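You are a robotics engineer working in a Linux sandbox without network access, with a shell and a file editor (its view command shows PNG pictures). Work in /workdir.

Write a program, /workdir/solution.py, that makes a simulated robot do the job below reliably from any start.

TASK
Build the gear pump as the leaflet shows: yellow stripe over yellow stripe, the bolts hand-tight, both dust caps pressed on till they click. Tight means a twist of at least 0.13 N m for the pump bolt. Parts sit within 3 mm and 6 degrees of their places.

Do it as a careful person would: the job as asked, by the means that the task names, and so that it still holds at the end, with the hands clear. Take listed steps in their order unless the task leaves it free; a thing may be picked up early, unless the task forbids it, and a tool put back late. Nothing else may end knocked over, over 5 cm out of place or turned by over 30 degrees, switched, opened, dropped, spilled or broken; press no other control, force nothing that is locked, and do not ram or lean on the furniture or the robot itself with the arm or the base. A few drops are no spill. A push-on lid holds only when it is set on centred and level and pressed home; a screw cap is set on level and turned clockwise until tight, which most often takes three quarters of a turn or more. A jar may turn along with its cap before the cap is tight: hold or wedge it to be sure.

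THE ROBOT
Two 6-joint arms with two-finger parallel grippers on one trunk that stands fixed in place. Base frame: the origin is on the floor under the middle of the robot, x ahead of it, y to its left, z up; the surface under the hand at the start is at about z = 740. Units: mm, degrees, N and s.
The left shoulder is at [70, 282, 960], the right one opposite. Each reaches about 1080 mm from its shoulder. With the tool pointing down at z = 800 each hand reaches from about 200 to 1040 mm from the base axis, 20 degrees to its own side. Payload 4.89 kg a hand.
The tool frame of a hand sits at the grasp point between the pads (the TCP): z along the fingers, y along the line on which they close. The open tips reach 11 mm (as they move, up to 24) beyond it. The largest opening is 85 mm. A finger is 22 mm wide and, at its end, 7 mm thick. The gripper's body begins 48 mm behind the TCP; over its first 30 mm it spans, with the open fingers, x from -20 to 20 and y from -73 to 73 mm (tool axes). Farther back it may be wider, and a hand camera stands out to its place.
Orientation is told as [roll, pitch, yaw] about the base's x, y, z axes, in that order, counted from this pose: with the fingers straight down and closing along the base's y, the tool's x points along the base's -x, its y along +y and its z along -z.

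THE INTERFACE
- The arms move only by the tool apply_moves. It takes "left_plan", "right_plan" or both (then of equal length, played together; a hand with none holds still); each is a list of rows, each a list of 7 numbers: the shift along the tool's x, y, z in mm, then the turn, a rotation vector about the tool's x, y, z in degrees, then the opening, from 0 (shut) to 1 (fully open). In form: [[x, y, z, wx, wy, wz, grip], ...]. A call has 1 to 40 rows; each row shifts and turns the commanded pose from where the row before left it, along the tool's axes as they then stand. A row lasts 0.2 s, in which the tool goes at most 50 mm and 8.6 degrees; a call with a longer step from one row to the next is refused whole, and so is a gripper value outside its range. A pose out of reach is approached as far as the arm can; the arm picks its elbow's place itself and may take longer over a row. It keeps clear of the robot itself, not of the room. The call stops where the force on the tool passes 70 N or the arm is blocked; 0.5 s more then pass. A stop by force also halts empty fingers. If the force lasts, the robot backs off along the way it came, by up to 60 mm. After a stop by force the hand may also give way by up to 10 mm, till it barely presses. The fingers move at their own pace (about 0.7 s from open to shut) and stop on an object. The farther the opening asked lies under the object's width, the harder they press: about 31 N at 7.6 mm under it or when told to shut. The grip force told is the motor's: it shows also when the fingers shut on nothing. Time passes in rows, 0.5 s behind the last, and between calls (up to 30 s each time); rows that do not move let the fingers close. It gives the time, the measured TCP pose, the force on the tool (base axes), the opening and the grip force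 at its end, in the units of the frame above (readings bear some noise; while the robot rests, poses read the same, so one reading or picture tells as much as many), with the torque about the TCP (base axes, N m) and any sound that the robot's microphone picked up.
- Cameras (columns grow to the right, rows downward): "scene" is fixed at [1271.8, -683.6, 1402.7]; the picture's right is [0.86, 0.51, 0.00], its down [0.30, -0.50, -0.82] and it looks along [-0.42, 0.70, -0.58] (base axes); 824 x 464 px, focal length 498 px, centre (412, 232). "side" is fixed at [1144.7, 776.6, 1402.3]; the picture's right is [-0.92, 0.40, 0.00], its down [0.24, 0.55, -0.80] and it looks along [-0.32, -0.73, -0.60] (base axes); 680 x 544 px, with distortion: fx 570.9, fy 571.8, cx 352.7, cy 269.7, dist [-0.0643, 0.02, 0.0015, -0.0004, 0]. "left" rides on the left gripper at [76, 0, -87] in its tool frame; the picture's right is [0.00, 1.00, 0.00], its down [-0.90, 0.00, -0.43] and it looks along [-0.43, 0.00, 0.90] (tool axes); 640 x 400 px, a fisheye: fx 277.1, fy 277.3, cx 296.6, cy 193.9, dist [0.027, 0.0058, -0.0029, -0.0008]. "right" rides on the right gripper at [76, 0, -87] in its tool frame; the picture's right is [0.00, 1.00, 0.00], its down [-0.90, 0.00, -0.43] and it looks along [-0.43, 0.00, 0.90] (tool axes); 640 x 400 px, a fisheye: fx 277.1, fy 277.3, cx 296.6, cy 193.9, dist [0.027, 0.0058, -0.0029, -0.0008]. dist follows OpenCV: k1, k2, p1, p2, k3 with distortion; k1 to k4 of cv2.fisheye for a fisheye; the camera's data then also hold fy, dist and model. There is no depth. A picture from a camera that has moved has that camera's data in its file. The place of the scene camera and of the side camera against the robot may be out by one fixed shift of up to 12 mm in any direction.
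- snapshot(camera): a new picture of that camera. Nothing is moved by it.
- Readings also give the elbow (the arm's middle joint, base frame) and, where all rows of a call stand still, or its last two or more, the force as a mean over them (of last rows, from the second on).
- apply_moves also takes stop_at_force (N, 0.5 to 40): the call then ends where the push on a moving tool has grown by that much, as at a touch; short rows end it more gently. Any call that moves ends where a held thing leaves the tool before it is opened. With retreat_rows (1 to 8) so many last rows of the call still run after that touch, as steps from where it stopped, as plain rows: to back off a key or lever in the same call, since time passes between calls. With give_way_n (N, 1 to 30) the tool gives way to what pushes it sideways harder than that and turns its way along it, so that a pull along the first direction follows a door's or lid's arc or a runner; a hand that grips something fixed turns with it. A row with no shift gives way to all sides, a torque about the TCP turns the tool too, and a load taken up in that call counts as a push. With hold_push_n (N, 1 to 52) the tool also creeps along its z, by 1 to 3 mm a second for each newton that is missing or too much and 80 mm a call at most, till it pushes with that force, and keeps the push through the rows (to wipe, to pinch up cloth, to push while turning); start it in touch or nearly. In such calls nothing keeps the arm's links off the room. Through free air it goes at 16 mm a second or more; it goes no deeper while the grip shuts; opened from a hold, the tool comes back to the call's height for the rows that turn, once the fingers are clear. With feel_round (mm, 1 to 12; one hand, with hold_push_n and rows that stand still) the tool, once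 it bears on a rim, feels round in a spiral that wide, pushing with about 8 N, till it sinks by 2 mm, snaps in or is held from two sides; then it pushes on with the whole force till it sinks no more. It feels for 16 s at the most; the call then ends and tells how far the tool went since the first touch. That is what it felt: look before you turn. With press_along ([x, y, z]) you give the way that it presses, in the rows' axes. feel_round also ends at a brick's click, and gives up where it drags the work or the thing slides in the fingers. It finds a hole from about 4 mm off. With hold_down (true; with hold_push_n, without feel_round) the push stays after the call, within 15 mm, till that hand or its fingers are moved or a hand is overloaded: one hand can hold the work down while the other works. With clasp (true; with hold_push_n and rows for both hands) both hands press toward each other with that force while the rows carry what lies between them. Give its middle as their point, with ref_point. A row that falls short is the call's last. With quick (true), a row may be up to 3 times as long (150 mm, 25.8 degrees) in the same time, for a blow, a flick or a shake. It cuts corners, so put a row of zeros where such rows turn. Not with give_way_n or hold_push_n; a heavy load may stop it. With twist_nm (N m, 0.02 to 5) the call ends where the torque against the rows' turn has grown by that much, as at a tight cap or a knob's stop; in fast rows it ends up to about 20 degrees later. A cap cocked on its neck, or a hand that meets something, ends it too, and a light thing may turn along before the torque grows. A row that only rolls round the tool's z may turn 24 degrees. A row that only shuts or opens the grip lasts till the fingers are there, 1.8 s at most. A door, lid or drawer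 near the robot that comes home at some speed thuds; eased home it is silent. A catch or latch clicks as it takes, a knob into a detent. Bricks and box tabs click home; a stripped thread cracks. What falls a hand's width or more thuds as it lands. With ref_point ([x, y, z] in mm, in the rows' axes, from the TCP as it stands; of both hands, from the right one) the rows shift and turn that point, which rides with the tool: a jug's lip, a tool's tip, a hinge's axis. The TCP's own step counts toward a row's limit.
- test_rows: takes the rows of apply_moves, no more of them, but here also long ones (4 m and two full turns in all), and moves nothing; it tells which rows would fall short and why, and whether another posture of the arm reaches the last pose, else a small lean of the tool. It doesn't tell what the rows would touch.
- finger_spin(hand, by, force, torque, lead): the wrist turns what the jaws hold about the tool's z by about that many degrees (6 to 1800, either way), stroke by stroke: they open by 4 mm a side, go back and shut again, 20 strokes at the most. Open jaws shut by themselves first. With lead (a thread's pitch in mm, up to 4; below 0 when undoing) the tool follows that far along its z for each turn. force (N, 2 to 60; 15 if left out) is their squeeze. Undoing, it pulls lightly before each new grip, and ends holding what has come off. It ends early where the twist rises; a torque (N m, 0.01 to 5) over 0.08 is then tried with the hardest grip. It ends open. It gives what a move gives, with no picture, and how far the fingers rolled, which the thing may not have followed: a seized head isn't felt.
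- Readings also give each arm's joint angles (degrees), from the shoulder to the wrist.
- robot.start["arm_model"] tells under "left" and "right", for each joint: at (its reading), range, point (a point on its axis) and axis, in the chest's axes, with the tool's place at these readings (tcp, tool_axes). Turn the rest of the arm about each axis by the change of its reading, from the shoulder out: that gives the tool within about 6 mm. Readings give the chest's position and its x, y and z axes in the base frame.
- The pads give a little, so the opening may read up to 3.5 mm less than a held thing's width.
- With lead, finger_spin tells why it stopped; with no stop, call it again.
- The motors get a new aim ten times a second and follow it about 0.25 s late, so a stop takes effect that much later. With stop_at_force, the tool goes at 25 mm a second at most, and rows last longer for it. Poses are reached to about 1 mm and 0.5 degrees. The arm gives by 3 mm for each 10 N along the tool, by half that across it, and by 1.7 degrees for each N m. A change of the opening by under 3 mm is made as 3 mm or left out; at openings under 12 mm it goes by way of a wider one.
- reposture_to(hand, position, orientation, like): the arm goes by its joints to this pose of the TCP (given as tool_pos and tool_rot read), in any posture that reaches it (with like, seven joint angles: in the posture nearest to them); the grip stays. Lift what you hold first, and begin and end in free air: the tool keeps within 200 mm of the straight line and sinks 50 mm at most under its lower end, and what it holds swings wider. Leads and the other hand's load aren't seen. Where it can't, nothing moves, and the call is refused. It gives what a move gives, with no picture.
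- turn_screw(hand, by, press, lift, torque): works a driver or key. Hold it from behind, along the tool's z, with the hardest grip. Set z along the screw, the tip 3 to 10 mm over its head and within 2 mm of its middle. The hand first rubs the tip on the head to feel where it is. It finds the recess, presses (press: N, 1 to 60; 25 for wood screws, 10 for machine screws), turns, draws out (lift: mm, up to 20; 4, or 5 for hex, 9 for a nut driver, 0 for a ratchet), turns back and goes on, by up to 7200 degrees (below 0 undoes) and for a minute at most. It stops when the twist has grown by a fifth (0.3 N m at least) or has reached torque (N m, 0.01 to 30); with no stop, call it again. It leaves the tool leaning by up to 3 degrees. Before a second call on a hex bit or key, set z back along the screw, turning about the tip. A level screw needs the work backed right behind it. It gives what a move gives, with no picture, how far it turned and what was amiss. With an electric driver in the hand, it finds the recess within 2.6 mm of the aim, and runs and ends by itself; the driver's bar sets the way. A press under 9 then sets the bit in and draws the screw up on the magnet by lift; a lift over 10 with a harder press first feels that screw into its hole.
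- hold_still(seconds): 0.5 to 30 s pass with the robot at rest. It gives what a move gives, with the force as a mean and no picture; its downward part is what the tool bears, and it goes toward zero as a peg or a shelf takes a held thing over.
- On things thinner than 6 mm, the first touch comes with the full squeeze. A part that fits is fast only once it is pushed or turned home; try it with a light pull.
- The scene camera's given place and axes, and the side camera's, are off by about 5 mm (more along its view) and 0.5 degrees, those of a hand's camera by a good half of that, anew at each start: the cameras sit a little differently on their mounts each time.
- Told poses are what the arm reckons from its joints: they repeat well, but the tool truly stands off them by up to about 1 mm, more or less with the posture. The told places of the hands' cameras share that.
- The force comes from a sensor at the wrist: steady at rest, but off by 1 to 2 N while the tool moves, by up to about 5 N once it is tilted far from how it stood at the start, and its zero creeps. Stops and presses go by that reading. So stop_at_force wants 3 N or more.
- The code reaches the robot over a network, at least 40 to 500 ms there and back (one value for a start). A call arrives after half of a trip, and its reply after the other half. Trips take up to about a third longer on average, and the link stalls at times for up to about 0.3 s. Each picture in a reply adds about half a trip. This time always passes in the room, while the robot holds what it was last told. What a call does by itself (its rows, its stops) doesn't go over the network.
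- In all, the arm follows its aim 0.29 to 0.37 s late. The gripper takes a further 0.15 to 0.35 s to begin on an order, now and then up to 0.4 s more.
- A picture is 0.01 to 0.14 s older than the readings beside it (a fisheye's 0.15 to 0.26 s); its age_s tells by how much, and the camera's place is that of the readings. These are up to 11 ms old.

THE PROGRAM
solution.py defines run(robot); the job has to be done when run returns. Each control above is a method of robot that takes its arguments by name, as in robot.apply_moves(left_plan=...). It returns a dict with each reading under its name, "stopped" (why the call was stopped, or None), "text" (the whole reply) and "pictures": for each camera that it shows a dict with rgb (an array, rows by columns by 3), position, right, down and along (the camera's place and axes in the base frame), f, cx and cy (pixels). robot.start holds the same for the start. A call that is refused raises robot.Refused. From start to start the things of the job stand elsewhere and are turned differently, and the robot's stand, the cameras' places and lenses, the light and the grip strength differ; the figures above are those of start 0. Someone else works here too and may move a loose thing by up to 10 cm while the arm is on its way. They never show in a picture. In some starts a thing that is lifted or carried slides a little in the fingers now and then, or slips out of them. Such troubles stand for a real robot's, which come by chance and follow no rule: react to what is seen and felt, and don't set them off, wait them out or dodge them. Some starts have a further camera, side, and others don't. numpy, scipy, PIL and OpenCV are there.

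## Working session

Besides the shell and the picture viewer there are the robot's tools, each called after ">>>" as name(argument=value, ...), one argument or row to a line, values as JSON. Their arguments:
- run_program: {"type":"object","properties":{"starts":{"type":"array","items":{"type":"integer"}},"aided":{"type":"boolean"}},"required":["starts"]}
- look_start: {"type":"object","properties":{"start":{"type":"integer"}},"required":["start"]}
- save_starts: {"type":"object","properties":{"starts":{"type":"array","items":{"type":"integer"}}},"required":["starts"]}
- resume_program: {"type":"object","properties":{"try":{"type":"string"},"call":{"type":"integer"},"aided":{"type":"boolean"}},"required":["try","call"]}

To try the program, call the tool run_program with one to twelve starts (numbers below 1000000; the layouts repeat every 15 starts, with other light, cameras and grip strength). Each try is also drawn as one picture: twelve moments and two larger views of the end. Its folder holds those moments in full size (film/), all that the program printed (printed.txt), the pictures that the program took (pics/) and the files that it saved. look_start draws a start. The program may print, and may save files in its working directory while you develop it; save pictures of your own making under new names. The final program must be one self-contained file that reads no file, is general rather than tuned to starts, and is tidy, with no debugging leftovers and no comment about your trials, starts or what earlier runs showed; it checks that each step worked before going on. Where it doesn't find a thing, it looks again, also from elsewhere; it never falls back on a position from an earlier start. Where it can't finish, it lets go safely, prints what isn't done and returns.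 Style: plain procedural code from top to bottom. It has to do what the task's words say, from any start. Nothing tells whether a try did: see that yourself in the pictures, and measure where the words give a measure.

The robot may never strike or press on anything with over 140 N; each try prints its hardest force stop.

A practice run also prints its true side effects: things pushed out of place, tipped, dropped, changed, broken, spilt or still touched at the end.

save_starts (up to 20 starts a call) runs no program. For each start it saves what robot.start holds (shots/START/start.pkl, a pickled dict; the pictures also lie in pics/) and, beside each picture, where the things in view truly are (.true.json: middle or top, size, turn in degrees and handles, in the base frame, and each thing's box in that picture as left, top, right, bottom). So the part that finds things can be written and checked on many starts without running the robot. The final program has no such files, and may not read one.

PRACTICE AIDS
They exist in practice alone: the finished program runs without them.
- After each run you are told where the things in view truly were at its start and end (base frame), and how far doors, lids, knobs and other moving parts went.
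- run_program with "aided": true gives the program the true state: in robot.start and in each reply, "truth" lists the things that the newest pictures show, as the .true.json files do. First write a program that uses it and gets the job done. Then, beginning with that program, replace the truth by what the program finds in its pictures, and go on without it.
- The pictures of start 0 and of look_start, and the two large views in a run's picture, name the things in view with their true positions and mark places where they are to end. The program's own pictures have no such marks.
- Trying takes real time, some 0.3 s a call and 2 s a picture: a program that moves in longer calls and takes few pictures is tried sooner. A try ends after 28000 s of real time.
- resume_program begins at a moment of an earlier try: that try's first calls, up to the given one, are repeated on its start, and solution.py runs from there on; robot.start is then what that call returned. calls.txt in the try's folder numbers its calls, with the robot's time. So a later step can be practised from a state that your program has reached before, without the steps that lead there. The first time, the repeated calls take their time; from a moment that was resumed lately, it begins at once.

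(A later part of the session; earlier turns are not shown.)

```bash
cd /workdir; ls; wc -l src/*
```

```text
build.py
data
dev.json
old
pics
runs
shots
solution.py
src
src_027
start0
tools
view
   24 src/00_head.py
   81 src/05_kit.py
  148 src/10_geometry.py
  177 src/15_arm.py
  156 src/20_motion.py
  168 src/30_camera.py
  117 src/35_finding.py
  277 src/40_survey.py
  286 src/50_grips.py
  312 src/60_handling.py
  156 src/70_run.py
 1902 total
```

```bash
cd /workdir; cat src/00_head.py src/05_kit.py src/10_geometry.py src/15_arm.py
```

```text
"""Builds the gear pump as its leaflet shows. Units: mm, degrees, N.

The hands' cameras map the bench and are calibrated on the pump's base. Each part is then
looked at closely, gripped, set down and gripped anew where reach asks for it, worked into
its place under a light push, and checked by touch.
"""
import functools
import itertools

import cv2
import numpy as np
from scipy import ndimage
from scipy.spatial.transform import Rotation

BENCH = 740.0
SIDE = {"left": 1, "right": -1}
DOWN = np.diag([-1.0, 1.0, -1.0, 1.0])
UP = np.array([0.0, 0.0, 1.0])

world = {}


class Trouble(Exception):
    """Something that another attempt may get over."""


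# ---------------------------------------------------------------- the kit

# Logarithms of red over green, blue over green and brightness, each relative to the bench mat.
COLOURS = {"mat": (0, 0, 0), "orange": (0.61, -0.2, 0), "slate": (0.08, 0.23, 0.2), "wood": (0.38, -0.2, 0.2),
           "bronze": (0.5, -0.62, 0.1), "steel": (0.16, 0.15, 0.5), "grey": (0.14, 0.17, 0.1),
           "black": (0.16, 0.15, -0.4), "yellow": (0.33, -0.8, 0.4),
           "red": (1.15, 0.06, 0), "blue": (-0.24, 0.72, 0)}


def slab(colour, size_x, size_y, low, high, corner=4.0, at=(0, 0), edged=True):
    """A box with rounded upright edges; edged says that its outline shows well in pictures."""
    return {"colour": colour, "middle": np.array([*at, (low + high) / 2]), "corner": corner, "edged": edged,
            "half": np.array([size_x, size_y, high - low]) / 2, "chamfer": 0.0}


def rod(colour, diameter, low, high, at=(0, 0), edged=True, chamfer=0.0):
    return dict(slab(colour, diameter, diameter, low, high, diameter / 2, at, edged), chamfer=chamfer)


def pair(x, radius):
    return [(-x, 0, radius), (x, 0, radius)]


BORE_X, DOWEL_X, PORT_Y = 15.5, 46.0, 15.0
BOLT_PLACES = [(-42, -19), (42, 19), (42, -19), (-42, 19)]
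BOLT_HOLES = [(x, y, 5.6) for x, y in BOLT_PLACES]
STRIPE_X = -27.5
LEAFLET_ON_FOOT = ((0, -9, 137), (60, 0, 0))

# Each shape stands on z = 0 as in the finished pump; the holes are in its first piece, a cap's from below.
PIECES = {
    "leaflet": [slab(None, 420, 305, -1.5, 1.5, 1)],
    "leaflet foot": [slab("no mat", 420, 190, 0, 6, 1)],
    "base": [slab("slate", 108, 58, 42, 62), slab("orange", 170, 100, 0, 6, 2, edged=False),
             slab(None, 14, 58, 6, 42, 1, (-46, 0), False), slab(None, 14, 58, 6, 42, 1, (46, 0), False),
             slab(None, 90, 10, 5, 6, 1, (0, -40), False), slab(None, 90, 10, 5, 6, 1, (0, 40), False)],
    "tall rack": [slab("wood", 190, 50, 0, 60)],
    "low rack": [slab("wood", 180, 40, 0, 45)],
    "plate stand": [slab(None, 96, 72, 0, 8.5)],
    "wear plate": [slab("bronze", 108, 58, 0, 8)],
    "housing": [slab("steel", 108, 58, 0, 22)],
    "cover": [slab("black", 108, 58, 0, 28), slab("yellow", 8, 17, 27, 28.2, 0.5, (STRIPE_X, -20.5)),
              rod(None, 15.5, 28, 42, (0, PORT_Y)), rod(None, 10.5, 28, 42, (0, -PORT_Y))],
    "drive gear": [rod("grey", 12, 0, 100, chamfer=1.0), rod("grey", 36, 56, 78, edged=False)],
    "idler gear": [rod("grey", 12, 0, 62, chamfer=1.0), rod("grey", 36, 18, 40, edged=False)],
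    "dowel": [rod("grey", 8, 0, 50, chamfer=1.0)],
    "bushing": [rod("bronze", 20, 0, 20, chamfer=0.4)],
    "bolt": [rod("steel", 10, 21, 65), rod("grey", 9, 0, 21), rod("steel", 20, 65, 67), rod("steel", 17, 67, 76)],
    "red cap": [rod("red", 18, 0, 18, chamfer=0.7)],
    "blue cap": [rod("blue", 23, 0, 18, chamfer=0.7)],
}
HOLES = {
    "base": pair(BORE_X, 10.3) + pair(DOWEL_X, 4.2) + BOLT_HOLES,
    "wear plate": pair(BORE_X, 10.7) + pair(DOWEL_X, 4.4) + BOLT_HOLES,
    "housing": pair(BORE_X, 18.7) + pair(DOWEL_X, 4.4) + BOLT_HOLES,
    "cover": BOLT_HOLES,
    "bushing": [(0, 0, 6.5)],
    "red cap": [(0, 0, 6.0)],
    "blue cap": [(0, 0, 8.5)],
}
SHELVES = {"wear plate": 9, "idler gear": 42, "dowel": 34}
PLATES, CAPS = ("wear plate", "housing", "cover"), ("red cap", "blue cap")
COUNTS = {"wear plate": 1, "housing": 1, "cover": 1, "idler gear": 1, "drive gear": 1, "dowel": 2,
          "bushing": 4, "red cap": 1, "blue cap": 1, "bolt": 4}

# The leaflet's steps: the part, the place of its foot in the base's frame, and the height at which it first meets a guide.
STEPS = ([("bushing", (x, 0, 50), 62) for x in (-BORE_X, BORE_X)]
         + [("dowel", (x, 0, 50), 62) for x in (-DOWEL_X, DOWEL_X)]
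         + [("wear plate", (0, 0, 62), 100), ("idler gear", (BORE_X, 0, 52), 70), ("drive gear", (-BORE_X, 0, 14), 70),
            ("housing", (0, 0, 70), 114)]
         + [("bushing", (x, 0, 92), 114) for x in (-BORE_X, BORE_X)]
         + [("cover", (0, 0, 92.7), 114)]
         + [("bolt", (x, y, 62), 121) for x, y in BOLT_PLACES]
         + [("red cap", (0, -PORT_Y, 122), 135), ("blue cap", (0, PORT_Y, 122), 135)])
BOLT_TRAVEL = 6.0

# The width by which an upright part is held, and how far down it the fingertips may reach.
HOLDS = {"bushing": (20, 8), "dowel": (8, 30), "idler gear": (12, 44), "drive gear": (12, 82), "bolt": (18, 68.5),
         "red cap": (18, 6), "blue cap": (23, 6), "wear plate": (58, 1), "housing": (58, 4), "cover": (58, 8)}


# ---------------------------------------------------------------- poses and solids

def frame(position=(0, 0, 0), turn=(0, 0, 0)):
    """A 4 x 4 pose from a position and a rotation vector."""
    pose = np.eye(4)
    pose[:3, :3] = cv2.Rodrigues(np.radians(np.array(turn, float)))[0]
    pose[:3, 3] = position
    return pose


def flat(x, y, z, yaw=0.0):
    return frame((x, y, z), (0, 0, yaw))


def pointing(yaw, tilt):
    """The tool pointing down, its fingers swung by tilt away from its camera's side."""
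    return flat(0, 0, 0, yaw) @ frame(turn=(0, -tilt, 0)) @ DOWN


def inverse(pose):
    return np.linalg.inv(pose)


def carry(pose, points):
    return np.asarray(points, float) @ pose[:3, :3].T + pose[:3, 3]


def shifted(pose, shift):
    moved = pose.copy()
    moved[..., :3, 3] += shift
    return moved


def raised(pose, height):
    return shifted(pose, (0, 0, height))


def turned(pose, turn, about):
    """The pose after a turn, given in the base's axes, about a point."""
    return frame(about, turn) @ shifted(pose, -np.asarray(about))


def turn_of(pose):
    return np.degrees(Rotation.from_matrix(pose[..., :3, :3]).as_rotvec())


def yaw_of(pose):
    return np.degrees(np.arctan2(pose[1, 0], pose[0, 0]))


def length(vector):
    return np.sqrt(np.einsum("...i,...i", vector, vector))


def unit(vector):
    return vector / (length(vector)[..., None] + 1e-12)


def ring(radius, count, start=0.0):
    angles = np.radians(start + np.arange(count) * 360 / count)
    return radius * np.stack([np.cos(angles), np.sin(angles), 0 * angles], 1)


def gap(a, b):
    """Distance and angle between two poses."""
    return length(a[..., :3, 3] - b[..., :3, 3]), length(turn_of(inverse(a) @ b))


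def between(a, b, step, turn_step=7.0):
    """Poses along the straight way from a to b, without a and with b."""
    distance, angle = gap(a, b)
    count = int(max(1, np.ceil(distance / step), np.ceil(angle / turn_step)))
    turn, shift = turn_of(inverse(a) @ b), b[:3, 3] - a[:3, 3]
    return [shifted(a @ frame(turn=turn * share), shift * share) for share in np.arange(1, count + 1) / count]


def make_thing(kind, pose, pieces=None):
    pieces = pieces or PIECES[kind]
    low = np.min([piece["middle"] - piece["half"] for piece in pieces], 0)
    high = np.max([piece["middle"] + piece["half"] for piece in pieces], 0)
    return {"kind": kind, "pose": pose, "pieces": pieces, "fitted": False, "middle": (low + high) / 2,
            "corners": np.array(list(itertools.product(*zip(low, high))))}


def middle_of(thing):
    return carry(thing["pose"], thing["middle"])


def height_of(kind):
    return max(piece["middle"][2] + piece["half"][2] for piece in PIECES[kind])


def others(*things):
    return [thing for thing in world["things"] if not any(thing is one for one in things)]


def piece_distance(piece, points):
    over = abs(points - piece["middle"]) - piece["half"]
    x, y, z = over[..., 0] + piece["corner"], over[..., 1] + piece["corner"], over[..., 2]
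    side = np.hypot(np.maximum(x, 0), np.maximum(y, 0)) + np.minimum(np.maximum(x, y), 0) - piece["corner"]
    return np.hypot(np.maximum(side, 0), np.maximum(z, 0)) + np.minimum(np.maximum(side, z), 0)


def distance_to(things, points, far=90.0):
    """Each point's distance to the nearest of these things, below 0 inside."""
    nearest = np.full(points.shape[:-1], far)
    for thing in things:
        corners = carry(thing["pose"], thing["corners"])
        near = np.ones(nearest.shape, bool)
        for axis, (low, high) in enumerate(zip(corners.min(0) - far, corners.max(0) + far)):
            near &= (points[..., axis] > low) & (points[..., axis] < high)
        if near.any():
            local = carry(inverse(thing["pose"]), points[near])
            nearest[near] = np.min([nearest[near]] + [piece_distance(piece, local) for piece in thing["pieces"]], 0)
    return nearest


def rim_of(piece, spacing):
    """Points round a piece at the height of its middle, with the way outward at each."""
    corner, (x, y) = piece["corner"], piece["half"][:2] - piece["corner"]
    points, outward = [], []
    for quarter, centre in enumerate(np.array([(x, y, 0), (-x, y, 0), (-x, -y, 0), (x, -y, 0)])):
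        count = int(np.ceil(2.5 * corner / spacing))
        ways = ring(1, 4 * count, 45 / count)[quarter * count:(quarter + 1) * count]
        side, reach = ring(1, 4)[quarter], (y, x)[quarter % 2]
        steps = int(np.ceil(2 * reach / spacing))
        back = (np.arange(steps)[:, None] + 0.5) * 2 * reach / max(steps, 1) * np.cross(side, UP)
        points += [centre + corner * side + back, centre + corner * ways]
        outward += [np.tile(side, (len(back), 1)), ways]
    return piece["middle"] + np.vstack(points), np.vstack(outward)


def skin_of(kind):
    """Points on a part's sides, in its own frame."""
    rims = [(piece, rim_of(piece, 14)[0]) for piece in PIECES[kind]]
    return np.vstack([rim + share * piece["half"][2] * UP for piece, rim in rims
                      for share in np.linspace(-1, 1, 2 + int(piece["half"][2] / 8))])


def resting(kind, way):
    """How a thing rests on a level surface at z = 0."""
    if way == "lying" and kind == "bolt":
        return frame((-38, 0, 4.6), (0, 85.2, 0))
    if way == "lying":
        return frame((-height_of(kind) / 2, 0, max(piece["half"][0] for piece in PIECES[kind])), (0, 90, 0))
    return frame((0, 0, height_of(kind)), (180, 0, 0)) if way == "upside down" else np.eye(4)


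# ---------------------------------------------------------------- the arms

UPPER_ARM, FOREARM, WRIST_ASIDE, WRIST_AHEAD, HAND_LENGTH = 425.0, 392.0, 134.0, 100.0, 242.0
CAMERA_PLACE = np.array([76.0, 0.0, -87.0])
# The first joint is kept from swinging outward, since the room beside the robot is not mapped.
JOINT_RANGES = np.array([(-26, 120), (-60, 108), (9, 160), (-20, 250), (18, 162), (-172, 172)], float)


def shoulder_of(hand):
    return np.array([60.0, 420.0 * SIDE[hand], 960.0])


def joints_for(hand, poses):
    """The six joint angles for each tool pose; not finite where the arm cannot take it."""
    side, x, z = SIDE[hand], poses[..., :3, 0], poses[..., :3, 2]
    hub = poses[..., :3, 3] - HAND_LENGTH * z - shoulder_of(hand)
    with np.errstate(invalid="ignore"):
        heading = np.arctan2(hub[..., 1], hub[..., 0]) + side * np.arcsin(WRIST_ASIDE / length(hub[..., :2]))
        ahead = np.stack([np.cos(heading), np.sin(heading), 0 * heading], -1)
        left = np.cross(UP, ahead)
        link = unit(np.cross(z, left))
        wrist = hub - WRIST_AHEAD * link
        out, up = (wrist * ahead).sum(-1), wrist[..., 2]
        elbow = np.arccos((out ** 2 + up ** 2 - UPPER_ARM ** 2 - FOREARM ** 2) / (2 * UPPER_ARM * FOREARM))
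        lift = np.arctan2(out, up) - np.arctan2(FOREARM * np.sin(elbow), UPPER_ARM + FOREARM * np.cos(elbow))
        pitch = lift + elbow + np.arctan2(link[..., 2], (link * ahead).sum(-1))
        swing = np.pi / 2 + side * np.arctan2((z * left).sum(-1), (z * np.cross(left, link)).sum(-1))
        roll = side * np.arctan2((np.cross(link, x) * z).sum(-1), -(link * x).sum(-1))
        joints = np.degrees(np.stack([-side * heading, lift, elbow, pitch, swing, roll], -1))
    return joints


def links_of(hand, joints):
    """The tool poses for these joint angles, and balls (x, y, z, radius) that enclose the arm."""
    side, angles = SIDE[hand], np.radians(joints)[..., None]
    heading, lift, elbow, pitch, swing, roll = np.moveaxis(angles, -2, 0)
    ahead = np.concatenate([np.cos(heading), -side * np.sin(heading), 0 * heading], -1)
    left = np.cross(UP, ahead)
    inward = -side * left
    rising = ahead * np.sin(lift) + UP * np.cos(lift)
    bend = shoulder_of(hand) + UPPER_ARM * rising
    onward = ahead * np.sin(lift + elbow) + UP * np.cos(lift + elbow)
    wrist = bend + FOREARM * onward
    link = ahead * np.cos(lift + elbow - pitch) - UP * np.sin(lift + elbow - pitch)
    hub = wrist + WRIST_ASIDE * inward + WRIST_AHEAD * link
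    z = np.cross(left, link) * np.sin(swing) + inward * np.cos(swing)
    x = side * np.cross(z, link) * np.sin(roll) - link * np.cos(roll)
    poses = np.zeros(z.shape[:-1] + (4, 4))
    poses[..., :3, :], poses[..., 3, 3] = np.stack([x, np.cross(z, x), z, hub + HAND_LENGTH * z], -1), 1
    upper, fore = bend + 138 * inward, bend + 7 * inward
    tubes = [(upper - UPPER_ARM * rising, upper - 140 * rising, 54, 8), (upper - 110 * rising, upper + 19 * inward, 79, 5), (upper, upper, 79, 1),
             (fore, fore + 70 * onward, 57, 3), (fore + 100 * onward, fore + 310 * onward, 39, 9),
             (fore + 330 * onward, fore + 402 * onward, 63, 4), (wrist, wrist + 120 * inward, 44, 5),
             (hub - 115 * link, hub + 10 * link, 44, 5), (hub - 20 * z, hub + 100 * z, 44, 5)]
    balls = [np.concatenate([a + (b - a) * share, radius + 0 * heading], -1)
             for a, b, radius, count in tubes for share in np.linspace(0, 1, count)]
    return poses, np.stack(balls, -2)


def tip_reach(width):
    """How far the fingertips stand beyond the TCP at this opening."""
    return float(np.interp(width, (0, 10, 21, 34, 47, 59, 72, 85), (24, 24.4, 24.1, 23.1, 21.6, 19.4, 15.9, 10.7)))


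def finger_balls(width):
    """The finger on the +y side as balls in the tool's frame: the pad, and the links behind it."""
    y, z = width / 2, tip_reach(width)
    crank = np.interp(width, (0, 58, 85), (56, 62, 62)), np.interp(width, (0, 85), (-64, -88))
    pad = [(x, y + out, z - back, 0) for x in np.linspace(-11, 11, 5)
           for out, back in ((0, 0), (7, 0), (0, 9), (14, 7), (0, 18), (15, 18), (0, 28), (17, 28), (0, 37))]
    links = [ball for x in (-1, 1) for ball in (
        (7 * x, y + 17, z - 40, 6.5), (9 * x, y + 25.5, z - 51, 7), (14 * x, y + 7.5, z - 44.5, 6),
        (9 * x, (y + 25.5 + crank[0]) / 2, (z - 51 + crank[1]) / 2, 8), (9 * x, *crank, 9))]
    return np.array(pad, float), np.array(links)


def hand_balls(width):
    finger = np.vstack(finger_balls(width))
    body = [(x, y, -60, 12) for x in (-8, 8) for y in (-25, 0, 25)]
    body += [(0, 0, -105, 42), (-41, 0, -100, 26), (48, 0, -108, 20), (72, 0, -96, 24), (90, 0, -96, 24)]
    return np.vstack([finger, finger * (1, -1, 1, 1), body])


def within_ranges(joints):
    return ((joints > JOINT_RANGES[:, 0]) & (joints < JOINT_RANGES[:, 1])).all(-1)


def room_at(hand, joints, balls, things):
    """The least distance of the arm and these tool balls to the bench and to each thing, for each row of joint angles."""
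    poses, arm = links_of(hand, joints)
    centres = np.concatenate([arm[..., :3], balls[:, :3] @ poses[:, :3, :3].swapaxes(1, 2) + poses[:, None, :3, 3]], 1)
    radii = np.concatenate([arm[0, :, 3], balls[:, 3]])
    low, high = centres - radii[:, None], centres + radii[:, None]
    room = np.full((1 + len(things), len(joints)), 40.0)
    room[0] = low[..., 2].min(1) - BENCH
    for row, thing in zip(room[1:], things):
        corners = carry(thing["pose"], thing["corners"])
        near = low[..., 2] < corners[:, 2].max() + 40
        near[near] = ((low[near] < corners.max(0) + 40) & (high[near] > corners.min(0) - 40)).all(1)
        which, ball = np.nonzero(near)
        np.minimum.at(row, which, distance_to([thing], centres[near], 110.0) - radii[ball])
    return room


def strain(hand, poses, width, things):
    """How awkward each tool pose is, by its nearness to things and to the joints' ends; infinite where it cannot be."""
    joints = joints_for(hand, poses)
    cost, able = np.full(len(poses), np.inf), within_ranges(joints)
    if able.any():
        joints = joints[able]
        room = room_at(hand, joints, hand_balls(width), things)
        nearness = (6 / (np.maximum(room[1:], 0) + 1) ** 1.3 * (room[1:] < 25)).sum(0)
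        awkward = nearness + (14 / joints[:, 2]) ** 2 + 0.3 * (joints[:, 5] / 172) ** 4
        cost[able] = np.where(room.min(0) > 0.4, awkward, np.inf)
    return cost


def chain(stops):
    """Joint angles in small steps through these stops."""
    pace = np.array([0.7, 0.7, 1.0, 2.0, 2.0, 4.0])
    legs = [np.linspace(a, b, 2 + int((abs(b - a) / pace).sum()))[1:] for a, b in zip(stops, stops[1:])]
    return np.vstack([stops[0]] + legs)


def high_detours(first, last):
    """Joint angles by which the arm may pass over things, the plainest way first."""
    lift, fold = np.array([0, -1, 0, -1, 0, 0]), np.array([0, -0.8, 1, 0.2, 0, 0])
    lifts = sorted(itertools.product((0, 3, 6, 10, 15, 22), repeat=2), key=sum)
    detours = [[first + a * lift, last + b * lift] for a, b in lifts]
    chance = np.random.default_rng(0)
    for _ in range(120):
        a, b, c = chance.uniform(0, (12, 12, 30))
        halfway = first + chance.uniform() * (last - first) + c * lift + chance.normal(0, 20) * fold
        halfway += chance.normal(0, (12, 0, 0, 10, 10, 30))
        detours.append([first + a * lift + chance.uniform(0, 12) * fold, halfway, last + b * lift + chance.uniform(0, 12) * fold])
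    return detours


def low_detours(hand, first, last, balls, things):
    """Joint angles by which the hand keeps close over the bench, so that its load cannot fall far; the lowest way first."""
    ends = links_of(hand, np.array([first, last]))[0]
    share = np.linspace(0, 1, 8 + int(sum(gap(*ends)) / 20))[:, None]
    line = links_of(hand, first + share * (last - first))[0]
    own = (line[:, 2, :3] @ balls[:, :3].T + line[:, 2, 3:] - balls[:, 3]).min(1) - BENCH
    aside, heights, detours = unit(np.cross(UP, (ends[1] - ends[0])[:3, 3])), np.arange(12, 200, 12.0), []
    for bulge in (0, 40, -40, 80, -80, 140, -140):
        way = shifted(line, bulge * np.sin(np.pi * share) * aside - own[:, None] * UP)
        joints = joints_for(hand, np.array([raised(way, height) for height in heights]))
        free = within_ranges(joints)
        free[free] = room_at(hand, joints[free], balls, things).min(0) > 11 if free.any() else []
        floor = np.where(free.any(0), heights[free.argmax(0)], own)
        floor[[0, -1]] = own[[0, -1]]
        floor = (ndimage.maximum_filter1d(floor, 3) - 30 * (len(share) - 1) * abs(share - share.T)).max(1)
        way = shifted(way, floor[:, None] * UP)
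        detours.append((length(np.diff(way[:, :3, 3], axis=0)) @ floor[1:], joints_for(hand, way[1:-1])))
    return [detour for _, detour in sorted(detours, key=lambda pair: pair[0]) if np.isfinite(detour).all()]


def find_route(hand, start, goal, balls, things, loaded):
    """Tool poses from start to goal that keep clear of everything, or None."""
    first, last = ends = joints_for(hand, np.array([start, goal]))
    if not np.isfinite(ends).all():
        return None
    end_room = room_at(hand, ends, balls, things).min(0)
    choices = [(7, detour) for detour in low_detours(hand, first, last, balls, things)] if loaded else []
    for wanted, detour in choices + list(itertools.product((22, 8), high_detours(first, last))):
        joints = chain([first, *detour, last])
        if ((joints < np.minimum(JOINT_RANGES[:, 0], ends.min(0))) | (joints > np.maximum(JOINT_RANGES[:, 1], ends.max(0)))).any():
            continue
        poses = links_of(hand, joints)[0]
        gone = np.r_[0, np.cumsum(length(np.diff(poses[:, :3, 3], axis=0)))]
        need = np.minimum(*(room - 1.5 + 0.25 * np.maximum(way - 50, 0) for room, way in zip(end_room, (gone, gone[-1] - gone))))
        if (room_at(hand, joints, balls, things).min(0) > np.minimum(need, wanted)).all():
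            return poses
    return None
```

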